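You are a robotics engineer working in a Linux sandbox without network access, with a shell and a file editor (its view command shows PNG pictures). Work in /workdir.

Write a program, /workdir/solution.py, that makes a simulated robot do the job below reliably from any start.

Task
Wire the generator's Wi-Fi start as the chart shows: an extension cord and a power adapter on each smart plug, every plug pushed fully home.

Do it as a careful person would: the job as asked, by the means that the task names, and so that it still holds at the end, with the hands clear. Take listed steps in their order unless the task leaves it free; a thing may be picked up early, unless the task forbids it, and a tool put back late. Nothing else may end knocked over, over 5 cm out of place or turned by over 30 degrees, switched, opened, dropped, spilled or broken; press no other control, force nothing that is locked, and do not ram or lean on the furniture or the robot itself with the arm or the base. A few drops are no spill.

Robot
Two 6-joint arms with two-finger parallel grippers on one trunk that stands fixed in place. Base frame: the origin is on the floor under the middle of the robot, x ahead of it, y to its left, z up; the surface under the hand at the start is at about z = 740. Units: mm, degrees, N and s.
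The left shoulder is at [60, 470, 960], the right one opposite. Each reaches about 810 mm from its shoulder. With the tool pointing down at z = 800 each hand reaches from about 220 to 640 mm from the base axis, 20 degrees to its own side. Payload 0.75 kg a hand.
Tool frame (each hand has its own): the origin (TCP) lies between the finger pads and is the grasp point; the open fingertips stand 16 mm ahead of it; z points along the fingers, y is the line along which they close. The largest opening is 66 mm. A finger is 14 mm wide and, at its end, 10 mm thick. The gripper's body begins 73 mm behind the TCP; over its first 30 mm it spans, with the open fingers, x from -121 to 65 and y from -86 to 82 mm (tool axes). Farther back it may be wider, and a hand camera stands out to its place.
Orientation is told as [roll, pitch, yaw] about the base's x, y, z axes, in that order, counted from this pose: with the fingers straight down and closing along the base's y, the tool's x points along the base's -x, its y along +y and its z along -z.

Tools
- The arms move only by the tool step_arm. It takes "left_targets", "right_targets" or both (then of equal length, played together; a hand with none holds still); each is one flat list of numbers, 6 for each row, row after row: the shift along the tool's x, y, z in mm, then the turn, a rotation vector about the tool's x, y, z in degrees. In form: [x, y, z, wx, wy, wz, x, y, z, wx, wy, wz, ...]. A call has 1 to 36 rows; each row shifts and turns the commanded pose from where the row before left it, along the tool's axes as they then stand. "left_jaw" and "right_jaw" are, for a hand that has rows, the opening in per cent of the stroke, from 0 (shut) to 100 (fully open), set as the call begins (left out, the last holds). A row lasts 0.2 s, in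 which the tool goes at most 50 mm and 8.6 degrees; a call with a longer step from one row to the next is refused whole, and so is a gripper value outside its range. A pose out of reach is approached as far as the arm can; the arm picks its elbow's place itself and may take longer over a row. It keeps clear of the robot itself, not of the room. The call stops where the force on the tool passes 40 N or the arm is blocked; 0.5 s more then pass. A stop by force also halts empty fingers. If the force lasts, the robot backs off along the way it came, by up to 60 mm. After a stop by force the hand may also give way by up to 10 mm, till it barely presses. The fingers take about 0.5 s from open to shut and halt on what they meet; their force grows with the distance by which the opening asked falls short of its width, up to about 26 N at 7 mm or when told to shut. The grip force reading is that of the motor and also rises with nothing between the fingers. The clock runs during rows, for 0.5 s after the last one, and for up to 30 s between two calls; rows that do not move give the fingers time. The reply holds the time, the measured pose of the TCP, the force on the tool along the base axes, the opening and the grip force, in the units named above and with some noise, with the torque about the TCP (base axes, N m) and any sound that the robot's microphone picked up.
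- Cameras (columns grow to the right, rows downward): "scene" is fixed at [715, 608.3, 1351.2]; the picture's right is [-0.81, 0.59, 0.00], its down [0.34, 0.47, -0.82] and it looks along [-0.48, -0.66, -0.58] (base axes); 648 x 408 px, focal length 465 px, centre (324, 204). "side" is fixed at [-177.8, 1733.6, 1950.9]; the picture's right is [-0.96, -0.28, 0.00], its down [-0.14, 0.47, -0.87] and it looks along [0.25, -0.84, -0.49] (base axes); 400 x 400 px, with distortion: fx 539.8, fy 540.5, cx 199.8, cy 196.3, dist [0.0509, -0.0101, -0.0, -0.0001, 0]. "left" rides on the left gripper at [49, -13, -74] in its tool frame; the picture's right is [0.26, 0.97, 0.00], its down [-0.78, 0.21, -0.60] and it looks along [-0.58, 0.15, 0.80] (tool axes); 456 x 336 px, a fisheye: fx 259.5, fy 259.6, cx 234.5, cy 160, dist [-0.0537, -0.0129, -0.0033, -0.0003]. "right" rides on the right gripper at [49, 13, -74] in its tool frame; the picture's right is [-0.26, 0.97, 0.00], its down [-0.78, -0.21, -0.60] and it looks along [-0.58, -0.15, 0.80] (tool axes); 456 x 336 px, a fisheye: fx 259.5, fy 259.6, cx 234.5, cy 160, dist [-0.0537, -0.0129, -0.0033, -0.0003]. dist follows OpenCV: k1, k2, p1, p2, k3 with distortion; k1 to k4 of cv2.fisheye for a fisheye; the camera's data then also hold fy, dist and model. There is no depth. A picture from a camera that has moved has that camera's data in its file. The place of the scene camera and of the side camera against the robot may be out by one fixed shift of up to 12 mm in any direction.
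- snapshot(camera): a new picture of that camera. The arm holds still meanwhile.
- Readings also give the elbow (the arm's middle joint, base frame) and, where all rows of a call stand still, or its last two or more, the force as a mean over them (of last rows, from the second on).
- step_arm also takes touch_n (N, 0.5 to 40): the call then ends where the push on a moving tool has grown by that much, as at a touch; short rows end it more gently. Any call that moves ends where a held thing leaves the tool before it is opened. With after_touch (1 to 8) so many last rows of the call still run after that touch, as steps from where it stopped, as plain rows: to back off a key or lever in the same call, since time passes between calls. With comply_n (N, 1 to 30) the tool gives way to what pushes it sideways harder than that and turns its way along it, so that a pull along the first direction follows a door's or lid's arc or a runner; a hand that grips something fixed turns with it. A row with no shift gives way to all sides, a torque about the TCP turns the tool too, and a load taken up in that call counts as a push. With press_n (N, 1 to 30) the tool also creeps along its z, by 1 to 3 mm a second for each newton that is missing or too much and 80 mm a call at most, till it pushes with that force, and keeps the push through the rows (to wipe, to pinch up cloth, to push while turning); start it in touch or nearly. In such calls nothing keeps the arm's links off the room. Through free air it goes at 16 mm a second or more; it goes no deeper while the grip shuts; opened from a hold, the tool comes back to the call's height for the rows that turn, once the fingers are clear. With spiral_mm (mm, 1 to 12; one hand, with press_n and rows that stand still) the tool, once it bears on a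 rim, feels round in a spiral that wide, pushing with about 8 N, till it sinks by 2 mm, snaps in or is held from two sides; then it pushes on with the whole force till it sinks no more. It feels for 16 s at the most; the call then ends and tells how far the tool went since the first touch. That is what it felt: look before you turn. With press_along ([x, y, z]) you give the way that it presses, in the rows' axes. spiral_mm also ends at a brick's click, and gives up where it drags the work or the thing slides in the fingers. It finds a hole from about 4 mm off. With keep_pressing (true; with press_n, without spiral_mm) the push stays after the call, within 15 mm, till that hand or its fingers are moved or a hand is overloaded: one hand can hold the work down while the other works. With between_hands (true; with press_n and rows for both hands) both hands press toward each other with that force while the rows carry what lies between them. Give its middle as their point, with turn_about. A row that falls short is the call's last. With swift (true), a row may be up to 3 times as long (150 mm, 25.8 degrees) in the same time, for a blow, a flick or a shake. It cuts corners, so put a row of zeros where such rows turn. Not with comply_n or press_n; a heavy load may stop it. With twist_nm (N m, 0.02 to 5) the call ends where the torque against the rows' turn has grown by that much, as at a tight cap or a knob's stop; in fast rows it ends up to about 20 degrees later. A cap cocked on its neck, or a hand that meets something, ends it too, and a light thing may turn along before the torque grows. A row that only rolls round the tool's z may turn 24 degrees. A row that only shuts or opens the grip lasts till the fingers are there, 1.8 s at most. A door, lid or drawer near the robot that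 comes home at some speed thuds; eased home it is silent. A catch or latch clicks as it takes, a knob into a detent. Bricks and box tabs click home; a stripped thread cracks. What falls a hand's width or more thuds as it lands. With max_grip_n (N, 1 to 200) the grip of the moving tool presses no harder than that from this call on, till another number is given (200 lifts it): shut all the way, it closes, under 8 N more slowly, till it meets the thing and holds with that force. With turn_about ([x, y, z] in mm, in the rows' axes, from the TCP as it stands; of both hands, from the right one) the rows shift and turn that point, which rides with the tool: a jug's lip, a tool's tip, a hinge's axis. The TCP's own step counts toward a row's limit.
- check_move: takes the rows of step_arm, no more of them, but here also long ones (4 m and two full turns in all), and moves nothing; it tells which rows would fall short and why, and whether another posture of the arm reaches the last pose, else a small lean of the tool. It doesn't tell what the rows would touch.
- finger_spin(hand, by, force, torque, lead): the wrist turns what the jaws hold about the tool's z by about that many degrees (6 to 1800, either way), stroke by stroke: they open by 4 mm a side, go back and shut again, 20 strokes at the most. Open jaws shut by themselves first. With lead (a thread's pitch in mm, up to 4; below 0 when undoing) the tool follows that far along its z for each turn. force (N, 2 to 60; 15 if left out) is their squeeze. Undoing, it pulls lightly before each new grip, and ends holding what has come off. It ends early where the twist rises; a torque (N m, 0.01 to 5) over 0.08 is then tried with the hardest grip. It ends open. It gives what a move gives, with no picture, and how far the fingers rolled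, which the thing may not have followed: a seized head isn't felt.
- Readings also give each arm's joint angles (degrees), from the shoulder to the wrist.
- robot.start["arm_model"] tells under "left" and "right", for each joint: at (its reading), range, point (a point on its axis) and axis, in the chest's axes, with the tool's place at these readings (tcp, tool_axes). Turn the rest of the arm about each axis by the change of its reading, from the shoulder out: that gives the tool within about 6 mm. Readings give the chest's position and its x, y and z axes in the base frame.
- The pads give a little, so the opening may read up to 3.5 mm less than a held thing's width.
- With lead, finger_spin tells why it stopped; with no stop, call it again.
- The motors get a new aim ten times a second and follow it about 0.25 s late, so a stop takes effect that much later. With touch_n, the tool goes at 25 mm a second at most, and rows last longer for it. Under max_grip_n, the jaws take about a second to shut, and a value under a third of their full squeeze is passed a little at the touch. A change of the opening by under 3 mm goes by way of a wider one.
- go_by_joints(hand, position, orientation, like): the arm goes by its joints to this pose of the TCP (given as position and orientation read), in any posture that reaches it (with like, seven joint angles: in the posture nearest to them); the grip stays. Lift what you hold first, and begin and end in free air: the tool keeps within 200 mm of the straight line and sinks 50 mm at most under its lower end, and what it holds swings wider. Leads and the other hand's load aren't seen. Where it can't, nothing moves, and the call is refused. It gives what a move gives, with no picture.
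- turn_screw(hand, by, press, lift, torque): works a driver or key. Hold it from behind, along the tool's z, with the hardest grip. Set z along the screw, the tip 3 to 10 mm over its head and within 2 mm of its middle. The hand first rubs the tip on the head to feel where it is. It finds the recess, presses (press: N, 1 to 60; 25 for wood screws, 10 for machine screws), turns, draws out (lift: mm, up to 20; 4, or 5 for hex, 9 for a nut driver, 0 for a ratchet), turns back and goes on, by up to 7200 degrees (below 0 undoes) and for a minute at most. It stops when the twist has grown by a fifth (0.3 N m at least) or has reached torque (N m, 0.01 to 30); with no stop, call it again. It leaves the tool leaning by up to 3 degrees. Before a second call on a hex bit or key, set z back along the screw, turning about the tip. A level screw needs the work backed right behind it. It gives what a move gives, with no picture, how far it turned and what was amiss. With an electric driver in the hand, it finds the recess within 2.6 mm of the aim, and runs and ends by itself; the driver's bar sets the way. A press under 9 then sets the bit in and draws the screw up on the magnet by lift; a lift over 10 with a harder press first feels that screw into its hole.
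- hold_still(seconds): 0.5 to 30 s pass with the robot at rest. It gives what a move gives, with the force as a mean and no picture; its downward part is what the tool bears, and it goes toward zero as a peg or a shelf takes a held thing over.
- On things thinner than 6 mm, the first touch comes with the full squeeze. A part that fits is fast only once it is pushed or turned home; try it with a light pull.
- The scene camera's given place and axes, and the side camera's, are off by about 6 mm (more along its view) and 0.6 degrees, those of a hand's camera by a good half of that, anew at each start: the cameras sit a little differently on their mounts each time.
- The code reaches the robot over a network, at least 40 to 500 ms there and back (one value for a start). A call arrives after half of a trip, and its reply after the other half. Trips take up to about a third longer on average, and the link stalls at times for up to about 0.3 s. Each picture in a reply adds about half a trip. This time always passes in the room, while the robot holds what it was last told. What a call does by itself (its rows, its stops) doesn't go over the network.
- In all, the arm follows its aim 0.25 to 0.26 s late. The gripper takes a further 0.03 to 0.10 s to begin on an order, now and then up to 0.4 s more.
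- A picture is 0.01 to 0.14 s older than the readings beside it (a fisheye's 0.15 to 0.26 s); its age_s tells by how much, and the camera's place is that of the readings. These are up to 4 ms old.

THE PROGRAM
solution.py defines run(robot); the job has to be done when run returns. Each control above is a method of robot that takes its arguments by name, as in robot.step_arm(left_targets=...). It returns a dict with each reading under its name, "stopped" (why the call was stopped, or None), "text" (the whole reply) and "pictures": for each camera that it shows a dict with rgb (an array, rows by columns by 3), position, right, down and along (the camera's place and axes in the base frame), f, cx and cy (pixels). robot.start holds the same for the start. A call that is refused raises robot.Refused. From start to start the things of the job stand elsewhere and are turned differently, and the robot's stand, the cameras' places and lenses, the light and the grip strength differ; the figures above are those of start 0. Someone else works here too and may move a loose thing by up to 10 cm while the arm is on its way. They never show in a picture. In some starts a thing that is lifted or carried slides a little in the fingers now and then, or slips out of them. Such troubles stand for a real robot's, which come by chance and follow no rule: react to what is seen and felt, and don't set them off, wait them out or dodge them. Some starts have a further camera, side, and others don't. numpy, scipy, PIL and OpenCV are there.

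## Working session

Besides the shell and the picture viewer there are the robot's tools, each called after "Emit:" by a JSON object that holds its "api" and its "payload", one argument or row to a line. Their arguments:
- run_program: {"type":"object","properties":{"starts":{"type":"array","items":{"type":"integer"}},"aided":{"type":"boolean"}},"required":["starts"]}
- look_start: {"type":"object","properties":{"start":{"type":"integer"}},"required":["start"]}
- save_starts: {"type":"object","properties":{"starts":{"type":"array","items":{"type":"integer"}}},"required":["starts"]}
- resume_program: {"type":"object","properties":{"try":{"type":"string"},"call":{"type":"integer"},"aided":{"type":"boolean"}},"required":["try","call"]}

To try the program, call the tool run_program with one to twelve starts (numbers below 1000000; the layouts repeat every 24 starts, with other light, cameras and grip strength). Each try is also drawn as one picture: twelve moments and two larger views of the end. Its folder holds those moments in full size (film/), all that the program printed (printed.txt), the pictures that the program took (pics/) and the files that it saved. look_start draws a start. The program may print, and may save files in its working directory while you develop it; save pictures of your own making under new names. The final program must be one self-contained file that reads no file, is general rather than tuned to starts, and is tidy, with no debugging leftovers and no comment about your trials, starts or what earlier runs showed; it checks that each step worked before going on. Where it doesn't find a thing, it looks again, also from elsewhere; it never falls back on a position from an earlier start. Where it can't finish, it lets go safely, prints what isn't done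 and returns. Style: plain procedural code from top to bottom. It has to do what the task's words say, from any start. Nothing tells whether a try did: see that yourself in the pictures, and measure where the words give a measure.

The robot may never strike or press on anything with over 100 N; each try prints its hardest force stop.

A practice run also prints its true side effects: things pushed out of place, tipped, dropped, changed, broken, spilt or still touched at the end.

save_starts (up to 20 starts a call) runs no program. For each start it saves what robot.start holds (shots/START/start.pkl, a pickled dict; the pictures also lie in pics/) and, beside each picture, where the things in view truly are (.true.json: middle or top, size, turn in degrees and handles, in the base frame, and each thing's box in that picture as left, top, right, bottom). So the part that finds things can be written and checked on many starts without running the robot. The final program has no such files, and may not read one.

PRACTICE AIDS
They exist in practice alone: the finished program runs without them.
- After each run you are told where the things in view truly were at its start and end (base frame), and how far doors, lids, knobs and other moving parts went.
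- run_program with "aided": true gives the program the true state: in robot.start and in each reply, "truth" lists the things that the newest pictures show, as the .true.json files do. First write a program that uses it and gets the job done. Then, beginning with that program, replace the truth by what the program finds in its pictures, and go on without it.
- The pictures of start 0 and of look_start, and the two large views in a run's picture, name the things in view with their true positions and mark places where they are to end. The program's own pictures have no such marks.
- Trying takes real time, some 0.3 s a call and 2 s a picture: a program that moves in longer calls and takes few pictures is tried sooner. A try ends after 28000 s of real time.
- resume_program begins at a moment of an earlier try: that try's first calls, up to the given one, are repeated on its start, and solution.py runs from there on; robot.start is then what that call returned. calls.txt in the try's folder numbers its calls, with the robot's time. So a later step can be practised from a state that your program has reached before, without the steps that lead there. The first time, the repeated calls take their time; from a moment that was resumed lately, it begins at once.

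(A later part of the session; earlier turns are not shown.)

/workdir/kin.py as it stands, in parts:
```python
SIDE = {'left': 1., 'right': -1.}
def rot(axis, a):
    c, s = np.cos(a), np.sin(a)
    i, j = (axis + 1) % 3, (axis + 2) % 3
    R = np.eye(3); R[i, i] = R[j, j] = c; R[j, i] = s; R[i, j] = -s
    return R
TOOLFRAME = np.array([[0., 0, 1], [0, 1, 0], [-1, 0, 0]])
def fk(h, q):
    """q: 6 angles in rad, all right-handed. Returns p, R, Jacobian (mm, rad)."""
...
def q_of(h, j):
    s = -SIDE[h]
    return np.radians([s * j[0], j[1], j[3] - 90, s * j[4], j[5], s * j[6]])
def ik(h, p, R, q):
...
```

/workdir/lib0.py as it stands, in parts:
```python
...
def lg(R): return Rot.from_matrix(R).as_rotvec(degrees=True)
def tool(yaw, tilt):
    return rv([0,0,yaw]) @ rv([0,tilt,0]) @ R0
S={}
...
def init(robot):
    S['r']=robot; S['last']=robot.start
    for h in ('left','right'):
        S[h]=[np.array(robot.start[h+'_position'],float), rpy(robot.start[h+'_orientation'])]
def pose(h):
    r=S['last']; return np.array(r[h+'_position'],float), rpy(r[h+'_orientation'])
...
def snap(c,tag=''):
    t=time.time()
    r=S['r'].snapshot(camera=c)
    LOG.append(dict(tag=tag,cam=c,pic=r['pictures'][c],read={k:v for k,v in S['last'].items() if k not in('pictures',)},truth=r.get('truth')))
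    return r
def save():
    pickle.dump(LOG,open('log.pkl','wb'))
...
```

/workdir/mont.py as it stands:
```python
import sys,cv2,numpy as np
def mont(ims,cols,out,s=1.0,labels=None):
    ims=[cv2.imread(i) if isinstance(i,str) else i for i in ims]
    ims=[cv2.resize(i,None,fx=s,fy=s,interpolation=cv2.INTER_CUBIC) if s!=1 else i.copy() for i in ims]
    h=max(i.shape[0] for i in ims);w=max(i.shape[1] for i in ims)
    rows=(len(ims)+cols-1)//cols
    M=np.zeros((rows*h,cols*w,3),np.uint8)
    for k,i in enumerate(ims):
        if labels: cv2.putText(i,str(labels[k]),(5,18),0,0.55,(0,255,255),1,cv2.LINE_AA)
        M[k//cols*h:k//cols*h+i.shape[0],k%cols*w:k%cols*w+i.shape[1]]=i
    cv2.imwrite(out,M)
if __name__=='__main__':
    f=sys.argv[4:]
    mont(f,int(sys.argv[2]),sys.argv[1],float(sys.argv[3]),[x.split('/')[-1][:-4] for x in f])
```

```bash
cd /workdir; cat > mot0.py <<'E'
LO=np.radians([-173,-102,-86,-173,-103,-173]); HI=np.radians([173,69,86,173,124,173])
def seed(h,p,R):
    w=p-200*R[:,2]-np.array([60,470*SIDE[h],960.])
    q0=np.arctan2(w[1],w[0]); r=np.hypot(w[0],w[1]); d=np.hypot(r,w[2]); L=np.hypot(60,300)
    if d>L+299 or d<60: return None
    a=np.arccos((L*L+d*d-300**2)/(2*L*d)); b=np.arccos((L*L+300**2-d*d)/(2*L*300))
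    q1=np.pi/2-(np.arctan2(w[2],r)+a)-np.arctan2(60,300)
    q2=np.pi/2-b+np.arctan2(60,300)
    M=(rot(2,q0)@rot(1,q1+q2)).T@R@TOOLFRAME.T
    e=Rot.from_matrix(M).as_euler('XYX')
    q=np.r_[q0,q1,q2,e]
    return q if np.all(q>LO) and np.all(q<HI) else None
def qcmd(h):
    return ik(h,*S[h],q_of(h,S['last'][h+'_joint angles']))
def play(h,poses,**kw):
    p0,Ra=S[h]; rows=[]
    for p,R in poses:
        rows.append(list(Ra.T@(p-p0))+list(lg(Ra.T@R))); p0,Ra=p,R
    for i in range(0,len(rows),36):
        r=S['r'].step_arm(**{h+'_targets':[float(x) for w in rows[i:i+36] for x in w]},**kw); S['last']=r
        if r['stopped']:
            print('STOP',r['stopped']); S[h]=list(pose(h)); return r
    S[h]=[p0,Ra]; return r
def jgo(h,p,R,**kw):
    qa=qcmd(h); qb=seed(h,np.array(p,float),R)
    n=1
    while True:
        P=[fk(h,qa+(qb-qa)*t)[:2] for t in np.linspace(0,1,n+1)]
        if all(np.linalg.norm(a[0]-b[0])<40 and np.linalg.norm(lg(a[1].T@b[1]))<8 for a,b in zip(P,P[1:])): break
        n+=1
    zmin=min(P[0][0][2],P[-1][0][2])
    P=[(np.r_[a[:2],max(a[2],zmin)],A) for a,A in P]
    return play(h,P[1:]+[P[-1]],**kw)
E
cat > e3.py <<'E'
def run(robot):
    init(robot)
    T={}
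    for t in robot.start['truth']:
        T.setdefault(t['name'],t)
    cam={h:np.array([49,-13*SIDE[h],-74.]) for h in SIDE}
    jobs=[('right','green taped smart plug',None),('right','power adapter',None),('right','barrel plug',None),('right','relay',[505,-350,775]),
          ('left','short orange cord socket',None),('left','short orange cord plug',None),('left','green taped smart plug',None),('left','outlet',[555,215,780])]
    for h,name,c in jobs:
        if h=='left' and S['right'][0][2]<900: jgo('right',[350,-350,1000],tool(0,0))
        c=np.array(c if c else T[name]['centre'],float)
        for yaw in ([-150,-90,-45,0,45,90,150] if name not in('relay','outlet') else [-60,0,60]):
            for tilt in [30,-12] if name not in('relay','outlet') else [25,0,-35]:
                R=tool(yaw,tilt); C=R@cam[h]; d=R@(np.array([10,0,40.])-cam[h]); 
                k=max(1,(c[2]-(max(800,c[2]+45)+C[2]))/d[2])
                p=c-k*d-C
                if seed(h,p,R) is None: continue
                body=np.array([[x,y,z] for x in(-121,65) for y in (-86,82) for z in (-80,-120)])@R.T+p
                if (body[:,0]-.55*(body[:,2]-740)).max()>600: continue
                jgo(h,p,R); snap(h,f'{name} {yaw} {tilt}')
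    for o in [80,60,40,20,0]:
        play('left',[S['left']]*4,left_jaw=o); snap('left','jaw%d'%o)
    save()
E
cat base0.py kin.py mot0.py e3.py > solution.py; cat base0.py kin.py mot0.py > lib0.py; python3 -c "
from lib0 import *
for h,p,R in [('left',[450,120,820],tool(90,30)),('right',[440,-170,820],tool(-90,30))]:
    q=seed(h,np.array(p,float),R);print(np.degrees(q),fk(h,q)[0])
from mont import *
import cv2
for h in ['left','right']:
    A=np.array([cv2.imread(f'shots/{i}/pics/000_{h}.png') for i in range(40)])
    m=(A.max(3)<60).mean(0)
    cv2.imwrite(f'v/m_{h}.png',(m*255).astype('uint8'))
mont(['v/m_left.png','v/m_right.png'],2,'v/a.png',1.5)
"
```

```text
[-32.7  35.1   1.2 -38.1  43.1 -96.7] [450. 120. 820.]
[27.8 30.1 10.7 41.3 42.1 88.1] [ 440. -170.  820.]
```

Emit:
{"api": "run_program", "payload": {
  "starts": [0],
  "aided": true
}}

```text
start 0: the program ran to its end; ended at 201 s after 157 calls; force stops 6, the hardest at 56 N; side effects: none; picture: runs/005_start0/film.png
truly, at the start (base frame, mm): short orange extension cord middle [344.0, 224.0, 749.0]; short orange cord socket middle [392.0, 80.0, 750.0], turned -149.0 degrees; short orange cord plug middle [452.0, 105.0, 751.0], turned -149.0 degrees; short green extension cord middle [305.0, 222.0, 748.0]; short green cord socket middle [265.0, 74.0, 750.0], turned 175.0 degrees; short green cord plug middle [314.0, 63.0, 753.0], turned 172.0 degrees; adapter lead middle [453.0, -323.0, 743.0]; power adapter middle [432.0, -165.0, 755.0], turned 17.0 degrees; barrel plug middle [493.0, -144.0, 746.0], turned 17.0 degrees; adapter lead middle [246.0, -427.0, 742.0]; power adapter middle [286.0, -256.0, 755.0], turned -24.0 degrees; barrel plug middle [345.0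, -279.0, 746.0], turned -24.0 degrees; green taped smart plug middle [419.0, -11.0, 755.0], turned 168.0 degrees; red taped smart plug middle [520.0, -49.0, 755.0], turned -172.0 degrees; wiring chart middle [710.0, -22.0, 873.0], turned -95.0 degrees
truly, at the end (base frame, mm): short orange extension cord middle [344.0, 225.0, 749.0]; short orange cord socket middle [407.0, 91.0, 750.0], turned -137.0 degrees; short orange cord plug middle [452.0, 105.0, 751.0], turned -149.0 degrees; short green extension cord middle [305.0, 222.0, 748.0]; short green cord socket middle [265.0, 74.0, 750.0], turned 175.0 degrees; short green cord plug middle [314.0, 63.0, 753.0], turned 172.0 degrees; adapter lead middle [453.0, -323.0, 743.0]; power adapter middle [432.0, -165.0, 755.0], turned 17.0 degrees; barrel plug middle [493.0, -144.0, 746.0], turned 17.0 degrees; adapter lead middle [246.0, -427.0, 742.0]; power adapter middle [286.0, -256.0, 755.0], turned -24.0 degrees; barrel plug middle [345.0, -279.0, 746.0], turned -24.0 degrees; red taped smart plug middle [520.0, -49.0, 755.0], turned -172.0 degrees; wiring chart middle [710.0, -22.0, 873.0], turned -95.0 degrees; green taped smart plug middle [459.0, -56.0, 755.0], turned -84.0 degrees
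STOP stopped in row 3 (right hand): the force on the tool passed its limit at 47 N (the readings are from after the stop); the commanded pose is now the measured one
STOP stopped in row 16 (right hand): the force on the tool passed its limit at 42 N (the readings are from after the stop); the commanded pose is now the measured one
STOP stopped in row 5 (right hand): the force on the tool passed its limit at 41 N (the readings are from after the stop); the commanded pose is now the measured one
STOP stopped in row 4 (right hand): the force on the tool passed its limit at 56 N (the readings are from after the stop); the commanded pose is now the measured one
STOP stopped in row 9 (right hand): the force on the tool passed its limit at 41 N (the readings are from after the stop); the commanded pose is now the measured one
STOP stopped in row 5 (right hand): the force on the tool passed its limit at 40 N (the readings are from after the stop); the commanded pose is now the measured one
```

View /workdir/v/a.png

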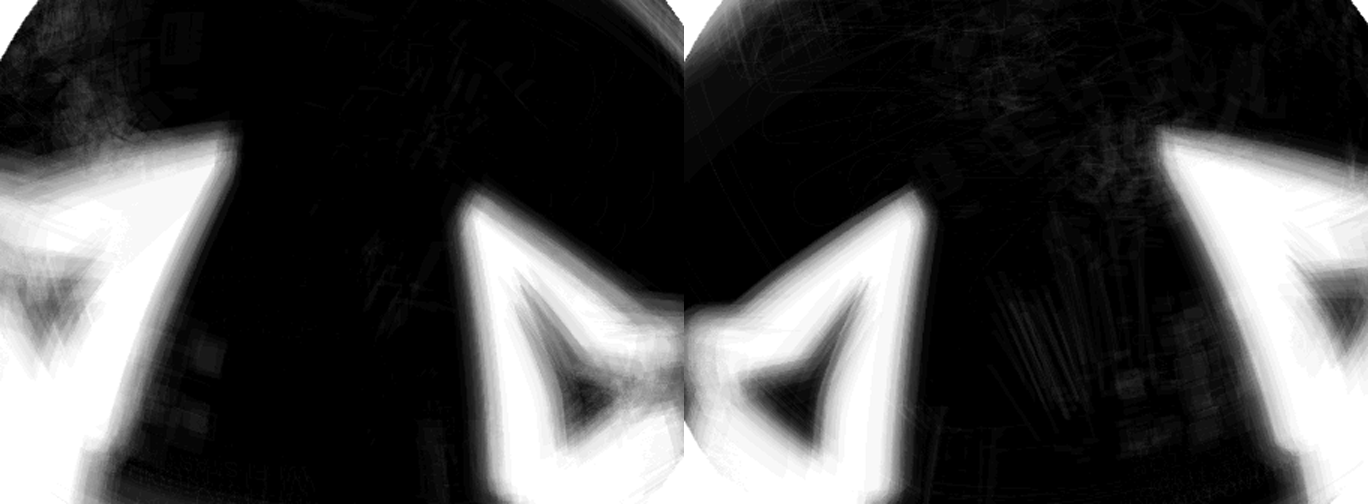

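```bash
cd /workdir; python3 -c "
from lib0 import *
from mont import *
L=pickle.load(open('runs/005_start0/log.pkl','rb'))
for i,l in enumerate(L): print(i,l['tag'],l['read'][l['cam']+'_position'],l['read']['stopped'] is not None,end=' | ')
ims=[l['pic']['rgb'][...,::-1].copy() for l in L]
mont(ims[:36],6,'v/a.png',.72,[f'{i}' for i in range(36)])
mont(ims[36:],6,'v/b.png',.72,[f'{i}' for i in range(36,len(L))])
"
```

```text
0 green taped smart plug -150 30 [398.2, -27.9, 807.2] False | 1 green taped smart plug -90 30 [421.1, -43.8, 801.6] False | 2 green taped smart plug -45 30 [443.0, -32.2, 801.6] False | 3 green taped smart plug -45 -12 [422.4, -11.8, 801.9] False | 4 green taped smart plug 0 -12 [419.5, -14.5, 782.4] False | 5 green taped smart plug 45 -12 [419.3, -14.8, 781.8] False | 6 green taped smart plug 90 -12 [419.3, -14.7, 782.1] False | 7 green taped smart plug 150 30 [428.4, -1.2, 824.7] False | 8 green taped smart plug 150 -12 [422.1, -3.9, 775.6] False | 9 power adapter -150 30 [419.7, -0.8, 784.5] False | 10 power adapter -150 -12 [418.4, -2.0, 773.1] False | 11 power adapter -90 30 [423.6, 2.8, 810.6] False | 12 power adapter -90 -12 [423.3, 0.0, 804.2] False | 13 power adapter -45 30 [423.9, 0.8, 813.8] False | 14 power adapter -45 -12 [424.6, 1.7, 817.8] False | 15 power adapter 0 30 [425.7, 1.3, 816.0] False | 16 power adapter 0 -12 [425.6, 1.2, 815.8] False | 17 power adapter 45 -12 [415.6, -7.3, 773.8] False | 18 power adapter 90 30 [424.8, 7.7, 816.7] False | 19 power adapter 90 -12 [403.6, -23.9, 763.2] False | 20 power adapter 150 30 [393.9, 9.5, 785.2] False | 21 power adapter 150 -12 [398.0, -15.6, 778.7] False | 22 barrel plug -150 30 [430.0, -42.7, 784.7] False | 23 barrel plug -90 30 [436.8, -77.6, 773.0] False | 24 barrel plug -90 -12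 [428.4, -54.7, 768.7] False | 25 barrel plug -45 -12 [417.8, -27.8, 782.3] False | 26 barrel plug 0 -12 [412.4, -28.4, 781.3] False | 27 barrel plug 45 -12 [407.5, -25.8, 778.7] False | 28 barrel plug 90 -12 [405.1, -33.8, 769.6] False | 29 barrel plug 150 30 [408.2, -38.1, 775.9] True | 30 barrel plug 150 -12 [495.5, -147.0, 801.0] False | 31 relay -60 0 [513.1, -224.4, 794.2] True | 32 relay -60 -35 [508.4, -218.1, 791.0] True | 33 relay 0 0 [509.3, -217.5, 796.9] True | 34 relay 0 -35 [510.2, -284.0, 792.1] True | 35 relay 60 0 [514.6, -280.0, 799.0] True | 36 relay 60 -35 [490.1, -368.4, 811.9] False | 37 short orange cord socket -150 30 [365.8, 60.8, 810.2] False | 38 short orange cord socket -150 -12 [394.0, 79.7, 806.6] False | 39 short orange cord socket -90 -12 [389.8, 83.9, 789.2] False | 40 short orange cord socket -45 -12 [388.5, 81.6, 789.9] False | 41 short orange cord socket 0 -12 [389.7, 76.9, 806.7] False | 42 short orange cord socket 45 30 [416.0, 97.9, 806.3] False | 43 short orange cord socket 45 -12 [387.9, 78.5, 788.6] False | 44 short orange cord socket 90 30 [391.8, 110.1, 791.2] False | 45 short orange cord socket 90 -12 [394.0, 73.2, 807.1] False | 46 short orange cord socket 150 30 [366.4, 98.1, 791.7] False | 47 short orange cord socket 150 -12 [397.4, 75.2, 807.7] False | 48 short orange cord plug -150 30 [422.4, 92.6, 787.9] False | 49 short orange cord plug -150 -12 [454.7, 103.6, 806.7] False | 50 short orange cord plug -90 -12 [449.1, 108.2, 788.0] False | 51 short orange cord plug -45 -12 [448.1, 106.4, 788.7] False | 52 short orange cord plug 0 -12 [449.5, 102.6, 804.9] False | 53 short orange cord plug 45 -12 [451.3, 99.8, 806.5] False | 54 short orange cord plug 90 30 [450.7, 134.8, 790.1] False | 55 short orange cord plug 90 -12 [454.5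, 99.8, 806.3] False | 56 short orange cord plug 150 30 [425.0, 123.0, 791.9] False | 57 short orange cord plug 150 -12 [455.5, 100.5, 807.3] False | 58 green taped smart plug -150 30 [391.6, -26.4, 807.4] False | 59 green taped smart plug -90 -12 [415.7, -9.3, 784.9] False | 60 green taped smart plug -45 -12 [416.7, -8.9, 784.2] False | 61 green taped smart plug 0 -12 [419.3, -13.1, 808.1] False | 62 green taped smart plug 45 30 [443.1, 7.1, 807.3] False | 63 green taped smart plug 90 30 [419.2, 21.8, 787.1] False | 64 green taped smart plug 150 30 [393.4, 7.1, 792.1] False | 65 outlet -60 0 [559.0, 203.6, 830.2] False | 66 outlet -60 -35 [539.7, 230.2, 813.0] False | 67 outlet 0 0 [563.8, 212.9, 830.9] False | 68 outlet 0 -35 [531.3, 214.4, 813.1] False | 69 outlet 60 -35 [544.9, 192.1, 830.4] False | 70 jaw80 [545.1, 191.7, 830.7] False | 71 jaw60 [544.9, 190.8, 831.0] False | 72 jaw40 [544.3, 190.9, 831.2] False | 73 jaw20 [544.5, 190.7, 831.3] False | 74 jaw0 [544.5, 190.7, 831.0] False | 
```

View /workdir/v/a.png

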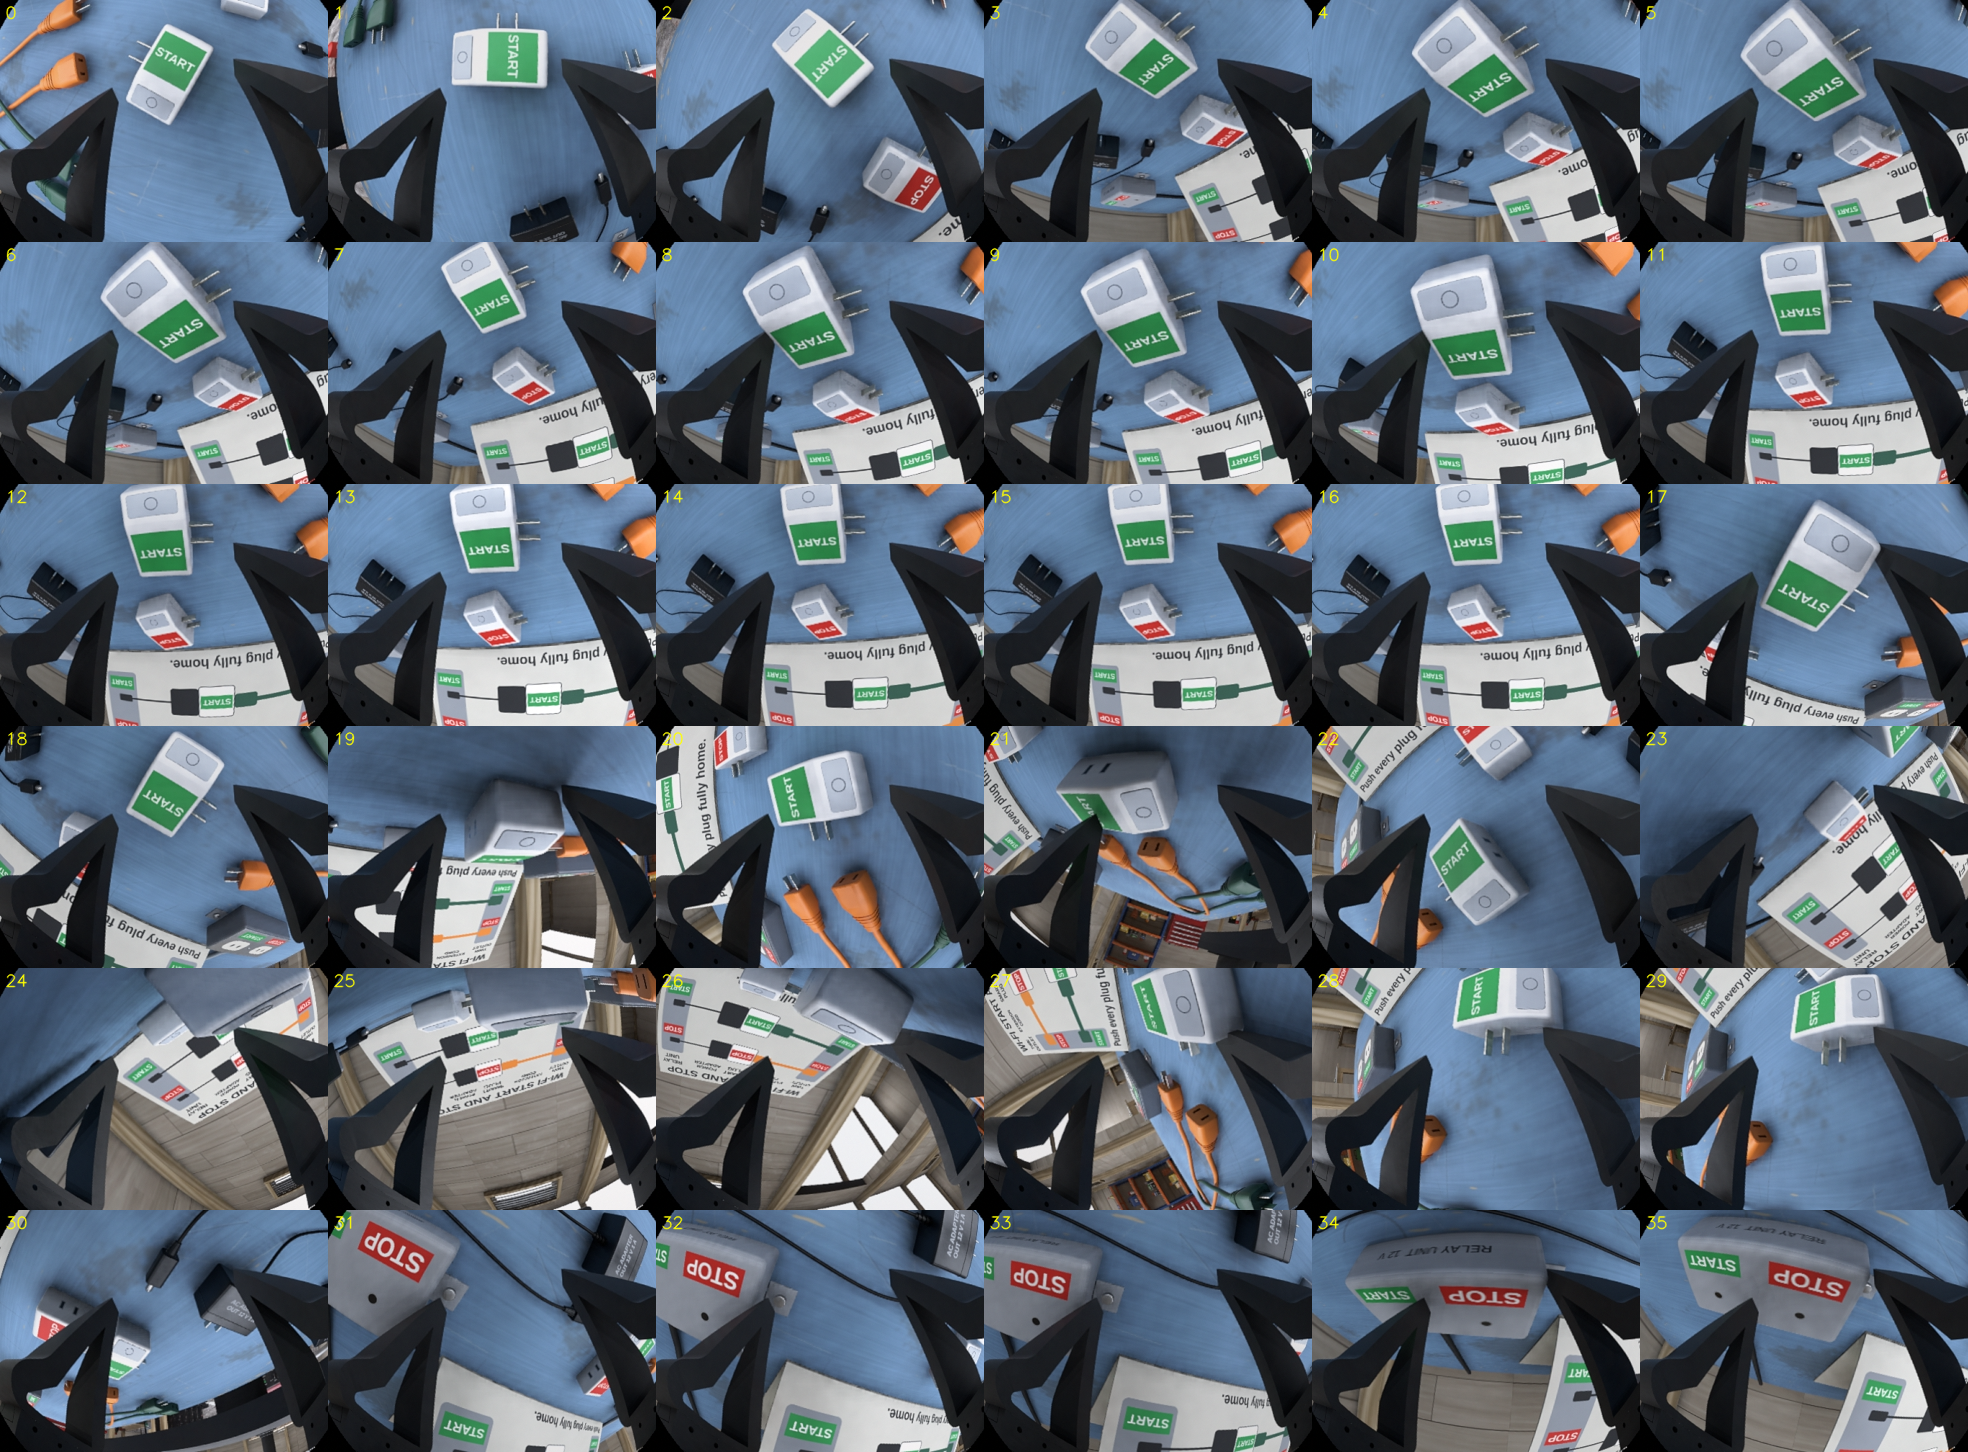

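View /workdir/v/b.png

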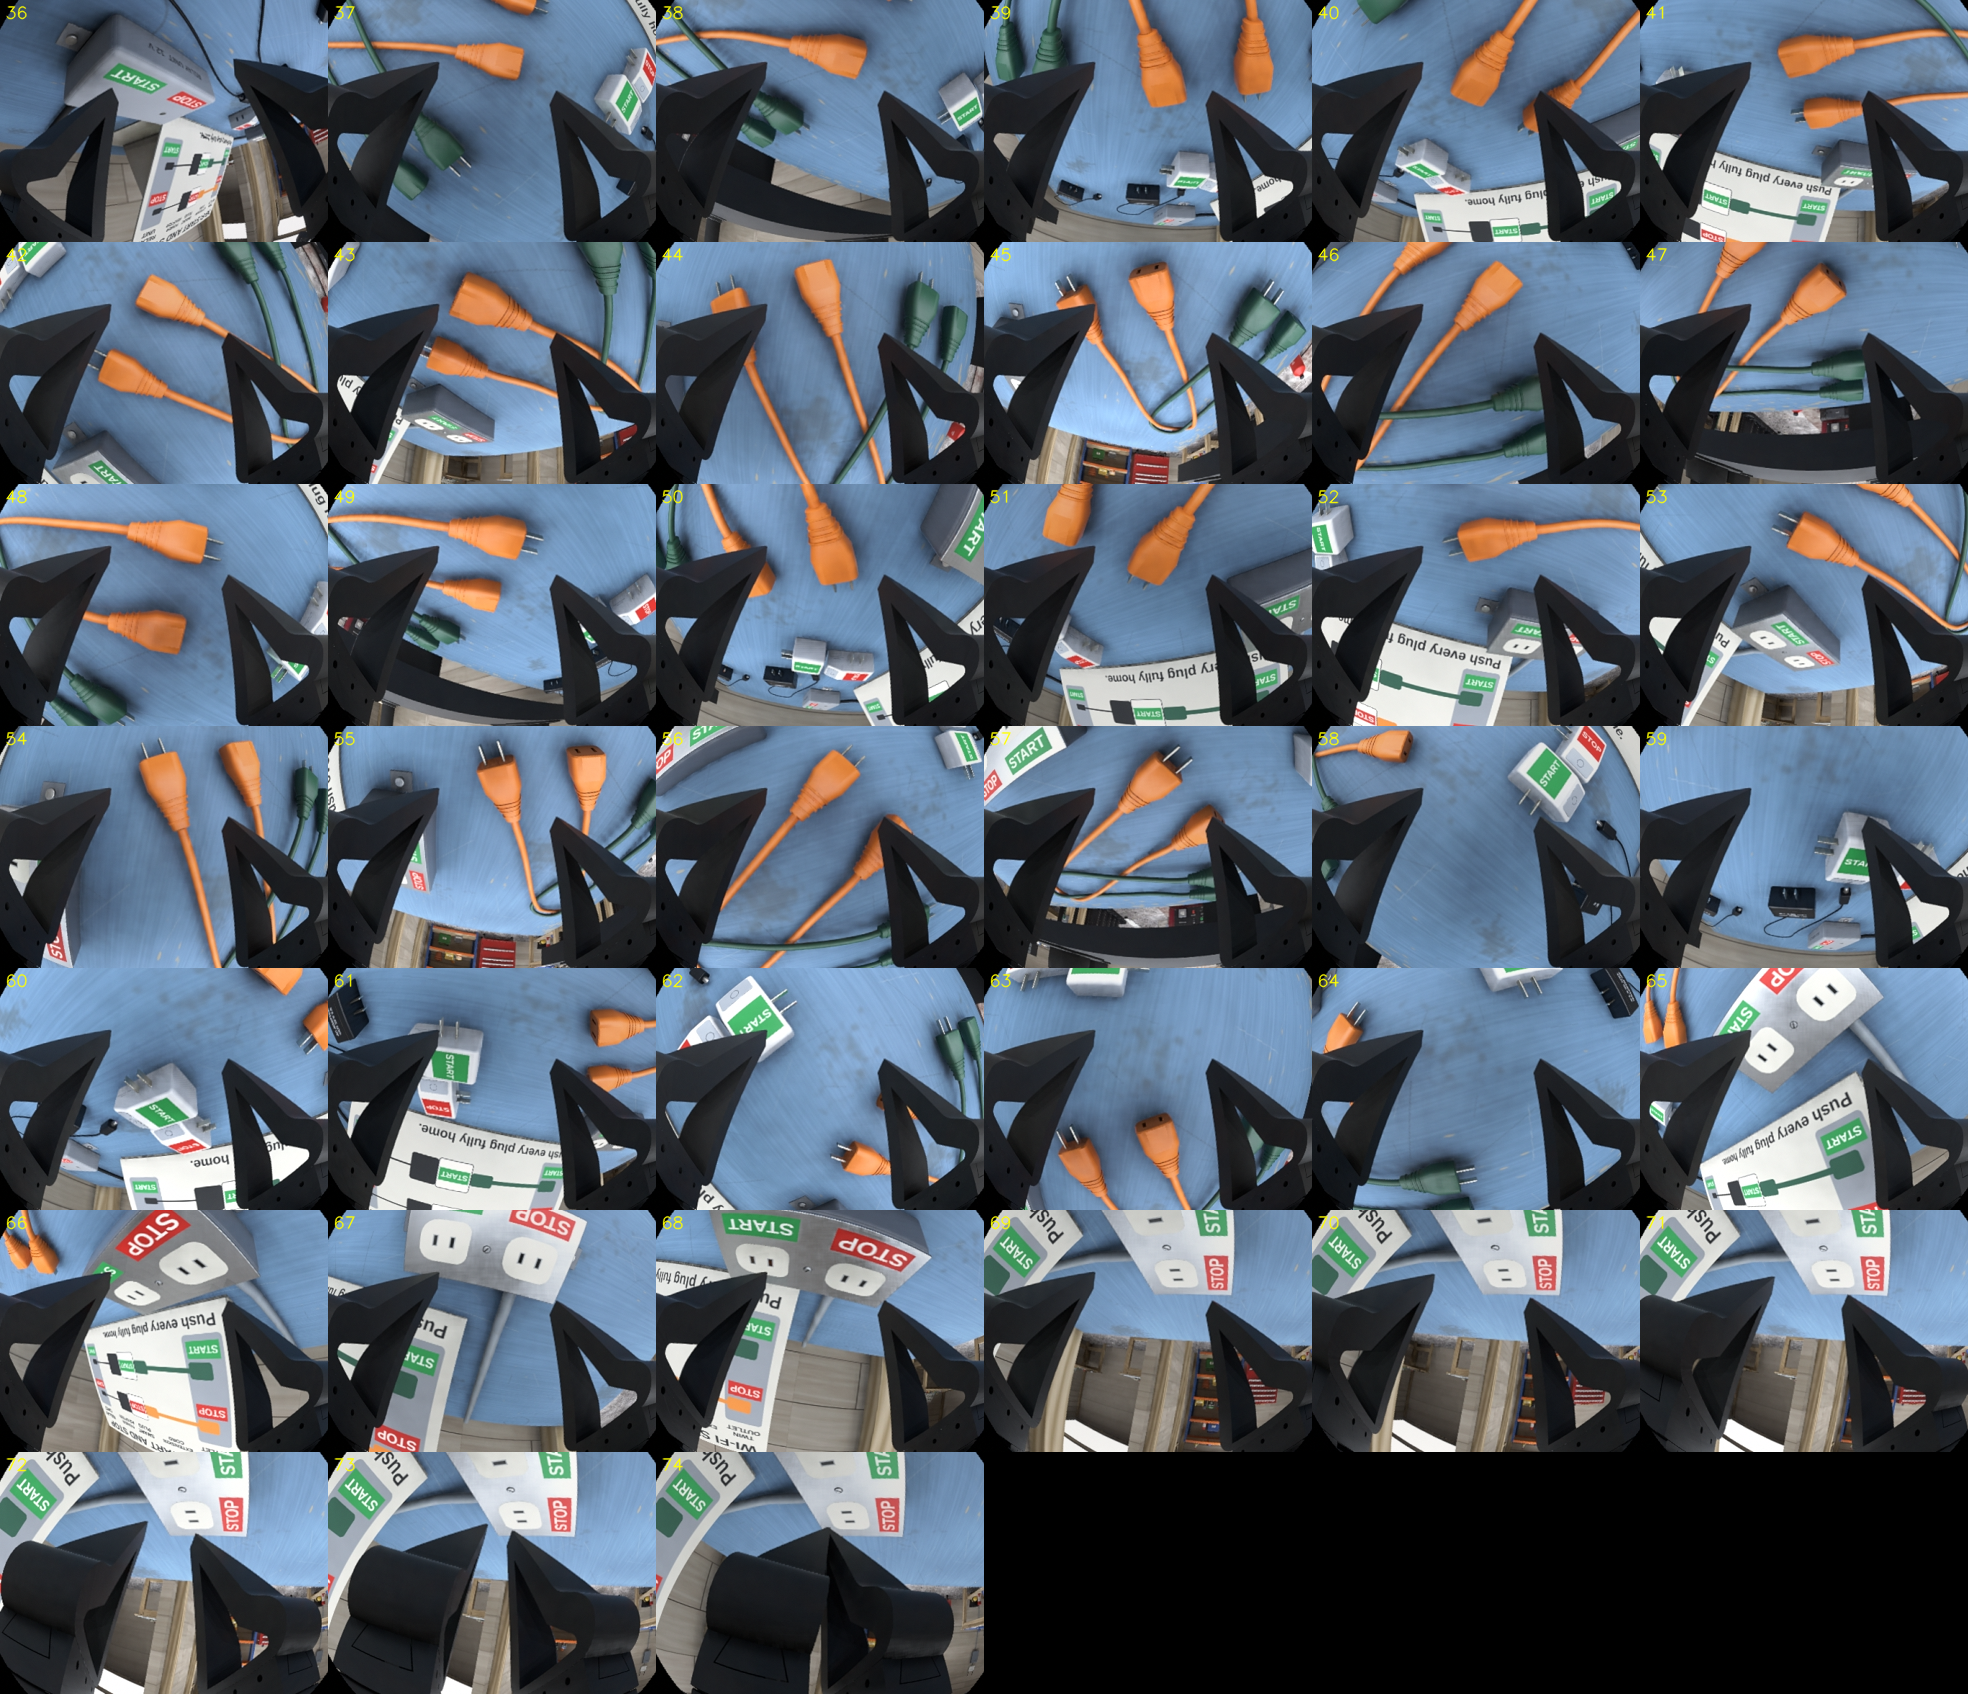

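```bash
cd /workdir; python3 -c "
from lib0 import *
L=pickle.load(open('runs/005_start0/log.pkl','rb'))
for i in [3,4,5,7,8,12]:
    r=L[i]['read']; print(i,r['time'],[l for l in r['text'].split('\n') if not l.startswith(('left_','chest','time','right_f','right_t','right_m','right_op'))])
"
```

```text
3 20.2 ['right_position: [422.4, -11.8, 801.9]', 'right_orientation: [0.1, -12.4, -45.0]', 'right_joint angles: [55.8, 62.8, 0.0, 36.3, -12.2, 83.4, 102.4]', 'right_elbow: [226.2, -225.7, 1042.0]', "right joints allow a turn about the tool's z of: [70.0, -270.0]"]
4 21.2 ['right_position: [419.5, -14.5, 782.4]', 'right_orientation: [-1.8, -12.3, -38.0]', 'right_joint angles: [55.9, 63.3, 0.0, 39.1, -12.3, 80.5, 96.4]', 'right_elbow: [222.9, -229.4, 1043.5]', 'right hand out of reach, approached as far as the arm can: row 2 (row 2: the arm would meet the other arm; short by 1.0 mm and 8.0 degrees)', "right joints allow a turn about the tool's z of: [50.0, 0.0]"]
5 22.1 ['right_position: [419.3, -14.8, 781.8]', 'right_orientation: [-1.8, -12.3, -37.9]', 'right_joint angles: [55.9, 63.2, 0.0, 39.3, -12.3, 80.4, 96.3]', 'right_elbow: [222.9, -229.4, 1043.5]', 'right hand out of reach, approached as far as the arm can: row 1 (row 1: the arm would meet the other arm; short by 0.0 mm and 8.0 degrees)', "right joints allow a turn about the tool's z of: [50.0, 0.0]"]
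7 24.2 ['right_position: [428.4, -1.2, 824.7]', 'right_orientation: [-2.4, -5.4, -24.8]', 'right_joint angles: [53.8, 67.9, 0.0, 21.0, -5.7, 92.4, 78.5]', 'right_elbow: [242.5, -228.3, 1013.9]', 'right hand out of reach, approached as far as the arm can: row 3 (row 3: joint 2 at its end (1 is at the shoulder); short by 6.0 mm and 8.0 degrees)', "right joints allow a turn about the tool's z of: [90.0, -250.0]"]
8 25.2 ['right_position: [422.1, -3.9, 775.6]', 'right_orientation: [-3.3, -11.0, -24.1]', 'right_joint angles: [56.0, 66.4, 0.0, 34.0, -11.5, 81.2, 82.3]', 'right_elbow: [224.0, -222.1, 1023.6]', 'right hand out of reach, approached as far as the arm can: row 2 (row 2: the arm would meet the other arm; short by 6.0 mm and 7.0 degrees)', "right joints allow a turn about the tool's z of: [90.0, -250.0]"]
12 30.5 ['right_position: [423.3, 0.0, 804.2]', 'right_orientation: [-7.4, -9.3, -6.7]', 'right_joint angles: [56.2, 68.9, 0.0, 23.6, -11.6, 90.0, 63.7]', 'right_elbow: [229.4, -218.8, 1010.7]', 'right hand out of reach, approached as far as the arm can: row 1 (row 1: the arm would meet the other arm; short by 10.0 mm and 4.0 degrees)', "right joints allow a turn about the tool's z of: [110.0, -60.0]", 'the right forearm leant on something, up to 7 N']
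```

```bash
cd /workdir; python3 - <<'E'
s=open('mot0.py').read()
s=s.replace("if r['stopped']:\n            print('STOP',r['stopped'])","if r['stopped'] or 'out of reach' in r['text']:\n            print('STOP',r['stopped'],[l for l in r['text'].split('\\n') if 'reach' in l])")
open('mot0.py','w').write(s)
s=open('e3.py').read()
a=s.index("    jobs=");b=s.index("    for h,name,c in jobs")
s=s[:a]+"""    jgo('left',[330,400,1000],tool(0,0))
    jobs=[('right','green taped smart plug',None),('right','power adapter',None),('right','barrel plug',None),('right','relay',[505,-350,775]),('left','outlet',[545,215,780])]
"""+s[b:]
s=s.replace("for tilt in [30,-12] if","for tilt in [25,-20] if").replace("max(800,c[2]+45)","max(810,c[2]+60)").replace("[25,0,-35]","[15,-10]").replace("[-60,0,60]","[-80,-40,0,40,80]").replace("[10,0,40.]","[5,0,45.]").replace(">600: continue",">(600 if len(name)>6 else 640): continue")
s=s.replace("""    for o in [80,60,40,20,0]:
        play('left',[S['left']]*4,left_jaw=o); snap('left','jaw%d'%o)""","""    jgo('right',[330,-120,830],tool(-60,25))
    for o in [100,80,60,40,20,0]:
        play('right',[S['right']]*4,right_jaw=o); snap('right','jaw%d'%o)
    jgo('right',[350,-350,1000],tool(0,0))
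    jgo('left',[400,330,830],tool(45,25))
    for o in [100,80,60,40,20,0]:
        play('left',[S['left']]*4,left_jaw=o); snap('left','jaw%d'%o)
""")
open('e3.py','w').write(s)
E
cat base0.py kin.py mot0.py e3.py > solution.py; cat base0.py kin.py mot0.py > lib0.py
cat > crop.py <<'E'
import pickle,cv2,numpy as np
from mont import mont
def crop(l,x,y,r,s):
    im=np.pad(l['pic']['rgb'][...,::-1],((200,200),(200,200),(0,0)))
    return cv2.resize(im[200+y-r:200+y+r,200+x-r:200+x+r],None,fx=s,fy=s,interpolation=cv2.INTER_CUBIC)
E
python3 -c "
from crop import *
L=pickle.load(open('runs/005_start0/log.pkl','rb'))
I=[(1,240,85),(6,225,85),(17,250,115),(21,180,90),(28,255,60),(54,230,70),(45,235,65),(43,245,85),(52,225,80)]
mont([crop(L[i],x,y,r,600/2/r) for (i,x,y),r in zip(I,[100]*5+[75]*4)],3,'v/a.png',1,[i[0] for i in I])
"
```

```text
(no output)
```

Emit:
{"api": "run_program", "payload": {
  "starts": [0],
  "aided": true
}}

```text
start 0: the program ran to its end; ended at 174 s after 128 calls; force stops 0; side effects: none; picture: runs/006_start0/film.png
truly, at the start (base frame, mm): short orange extension cord middle [344.0, 224.0, 749.0]; short orange cord socket middle [392.0, 80.0, 750.0], turned -149.0 degrees; short orange cord plug middle [452.0, 105.0, 751.0], turned -149.0 degrees; short green extension cord middle [305.0, 222.0, 748.0]; short green cord socket middle [265.0, 74.0, 750.0], turned 175.0 degrees; short green cord plug middle [314.0, 63.0, 753.0], turned 172.0 degrees; adapter lead middle [453.0, -323.0, 743.0]; power adapter middle [432.0, -165.0, 755.0], turned 17.0 degrees; barrel plug middle [493.0, -144.0, 746.0], turned 17.0 degrees; adapter lead middle [246.0, -427.0, 742.0]; power adapter middle [286.0, -256.0, 755.0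], turned -24.0 degrees; barrel plug middle [345.0, -279.0, 746.0], turned -24.0 degrees; green taped smart plug middle [419.0, -11.0, 755.0], turned 168.0 degrees; red taped smart plug middle [520.0, -49.0, 755.0], turned -172.0 degrees; wiring chart middle [710.0, -22.0, 873.0], turned -95.0 degrees
truly, at the end (base frame, mm): short orange extension cord middle [344.0, 224.0, 749.0]; short orange cord socket middle [392.0, 80.0, 750.0], turned -149.0 degrees; short orange cord plug middle [452.0, 105.0, 751.0], turned -149.0 degrees; short green extension cord middle [305.0, 222.0, 748.0]; short green cord socket middle [265.0, 74.0, 750.0], turned 175.0 degrees; short green cord plug middle [314.0, 63.0, 753.0], turned 172.0 degrees; adapter lead middle [453.0, -323.0, 743.0]; power adapter middle [432.0, -165.0, 755.0], turned 17.0 degrees; barrel plug middle [493.0, -144.0, 746.0], turned 17.0 degrees; adapter lead middle [246.0, -427.0, 742.0]; power adapter middle [286.0, -256.0, 755.0], turned -24.0 degrees; barrel plug middle [345.0, -279.0, 746.0], turned -24.0 degrees; green taped smart plug middle [419.0, -11.0, 755.0], turned 168.0 degrees; red taped smart plug middle [520.0, -49.0, 755.0], turned -172.0 degrees
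```

View /workdir/v/a.png

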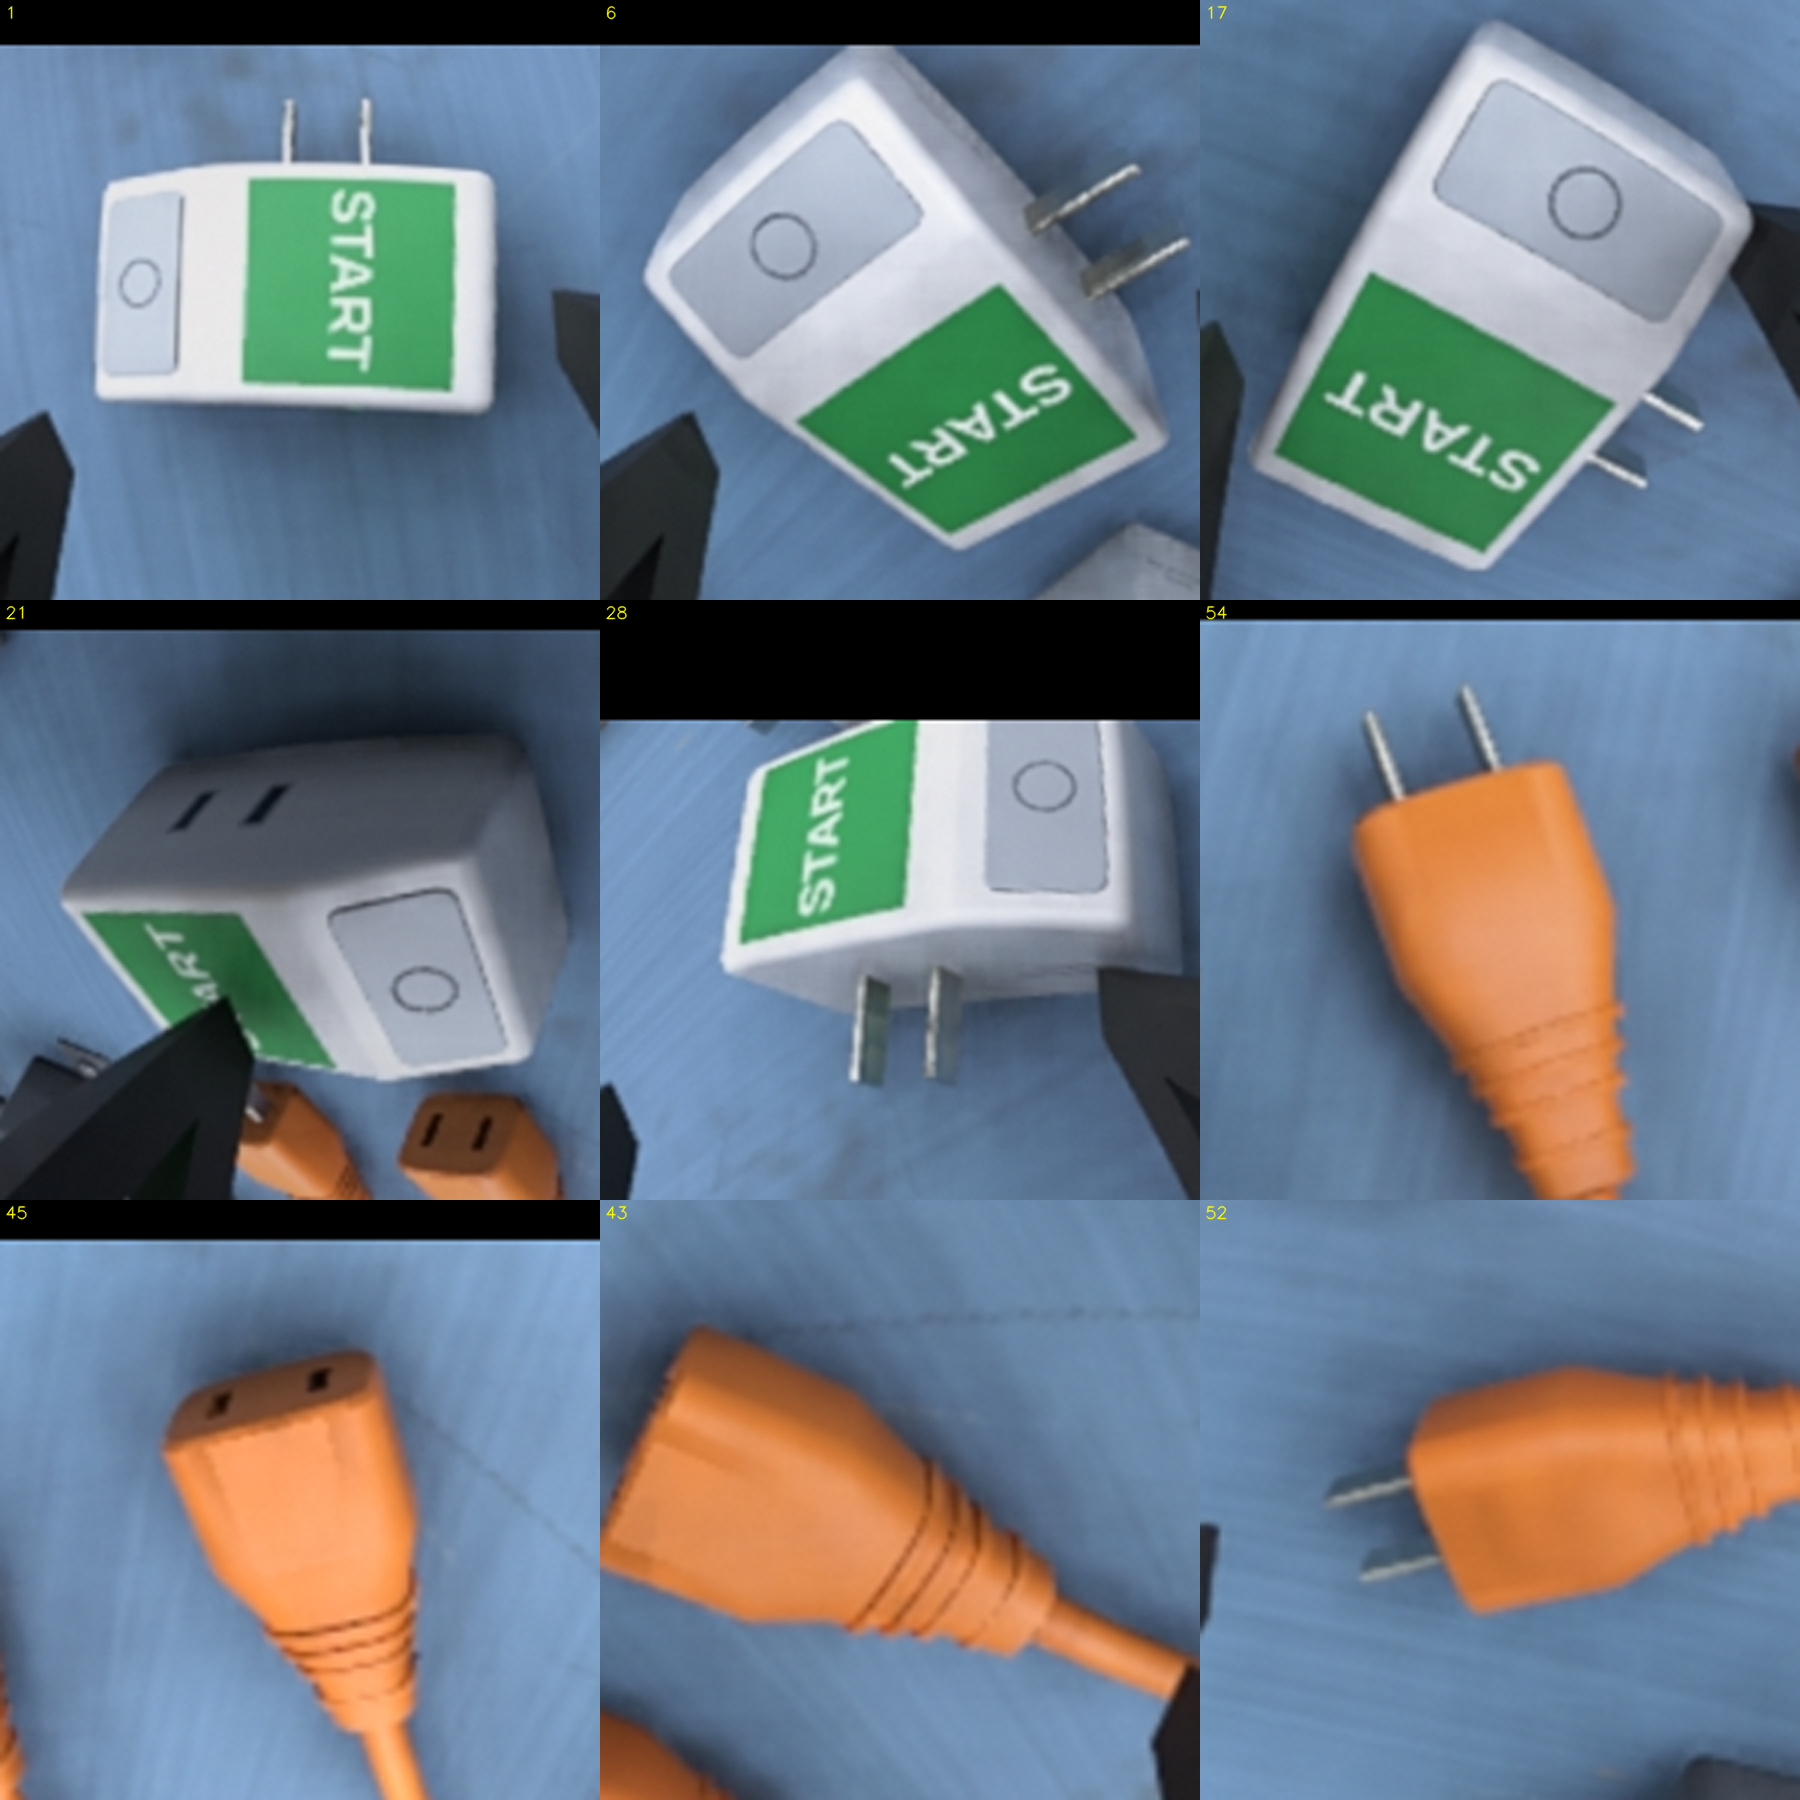

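```bash
cd /workdir; python3 -c "
from lib0 import *
from mont import *
L=pickle.load(open('runs/006_start0/log.pkl','rb'))
ims=[l['pic']['rgb'][...,::-1].copy() for l in L]
mont(ims,8,'v/a.png',.54,[f'{i}' for i in range(len(L))])
"
```

```text
(no output)
```

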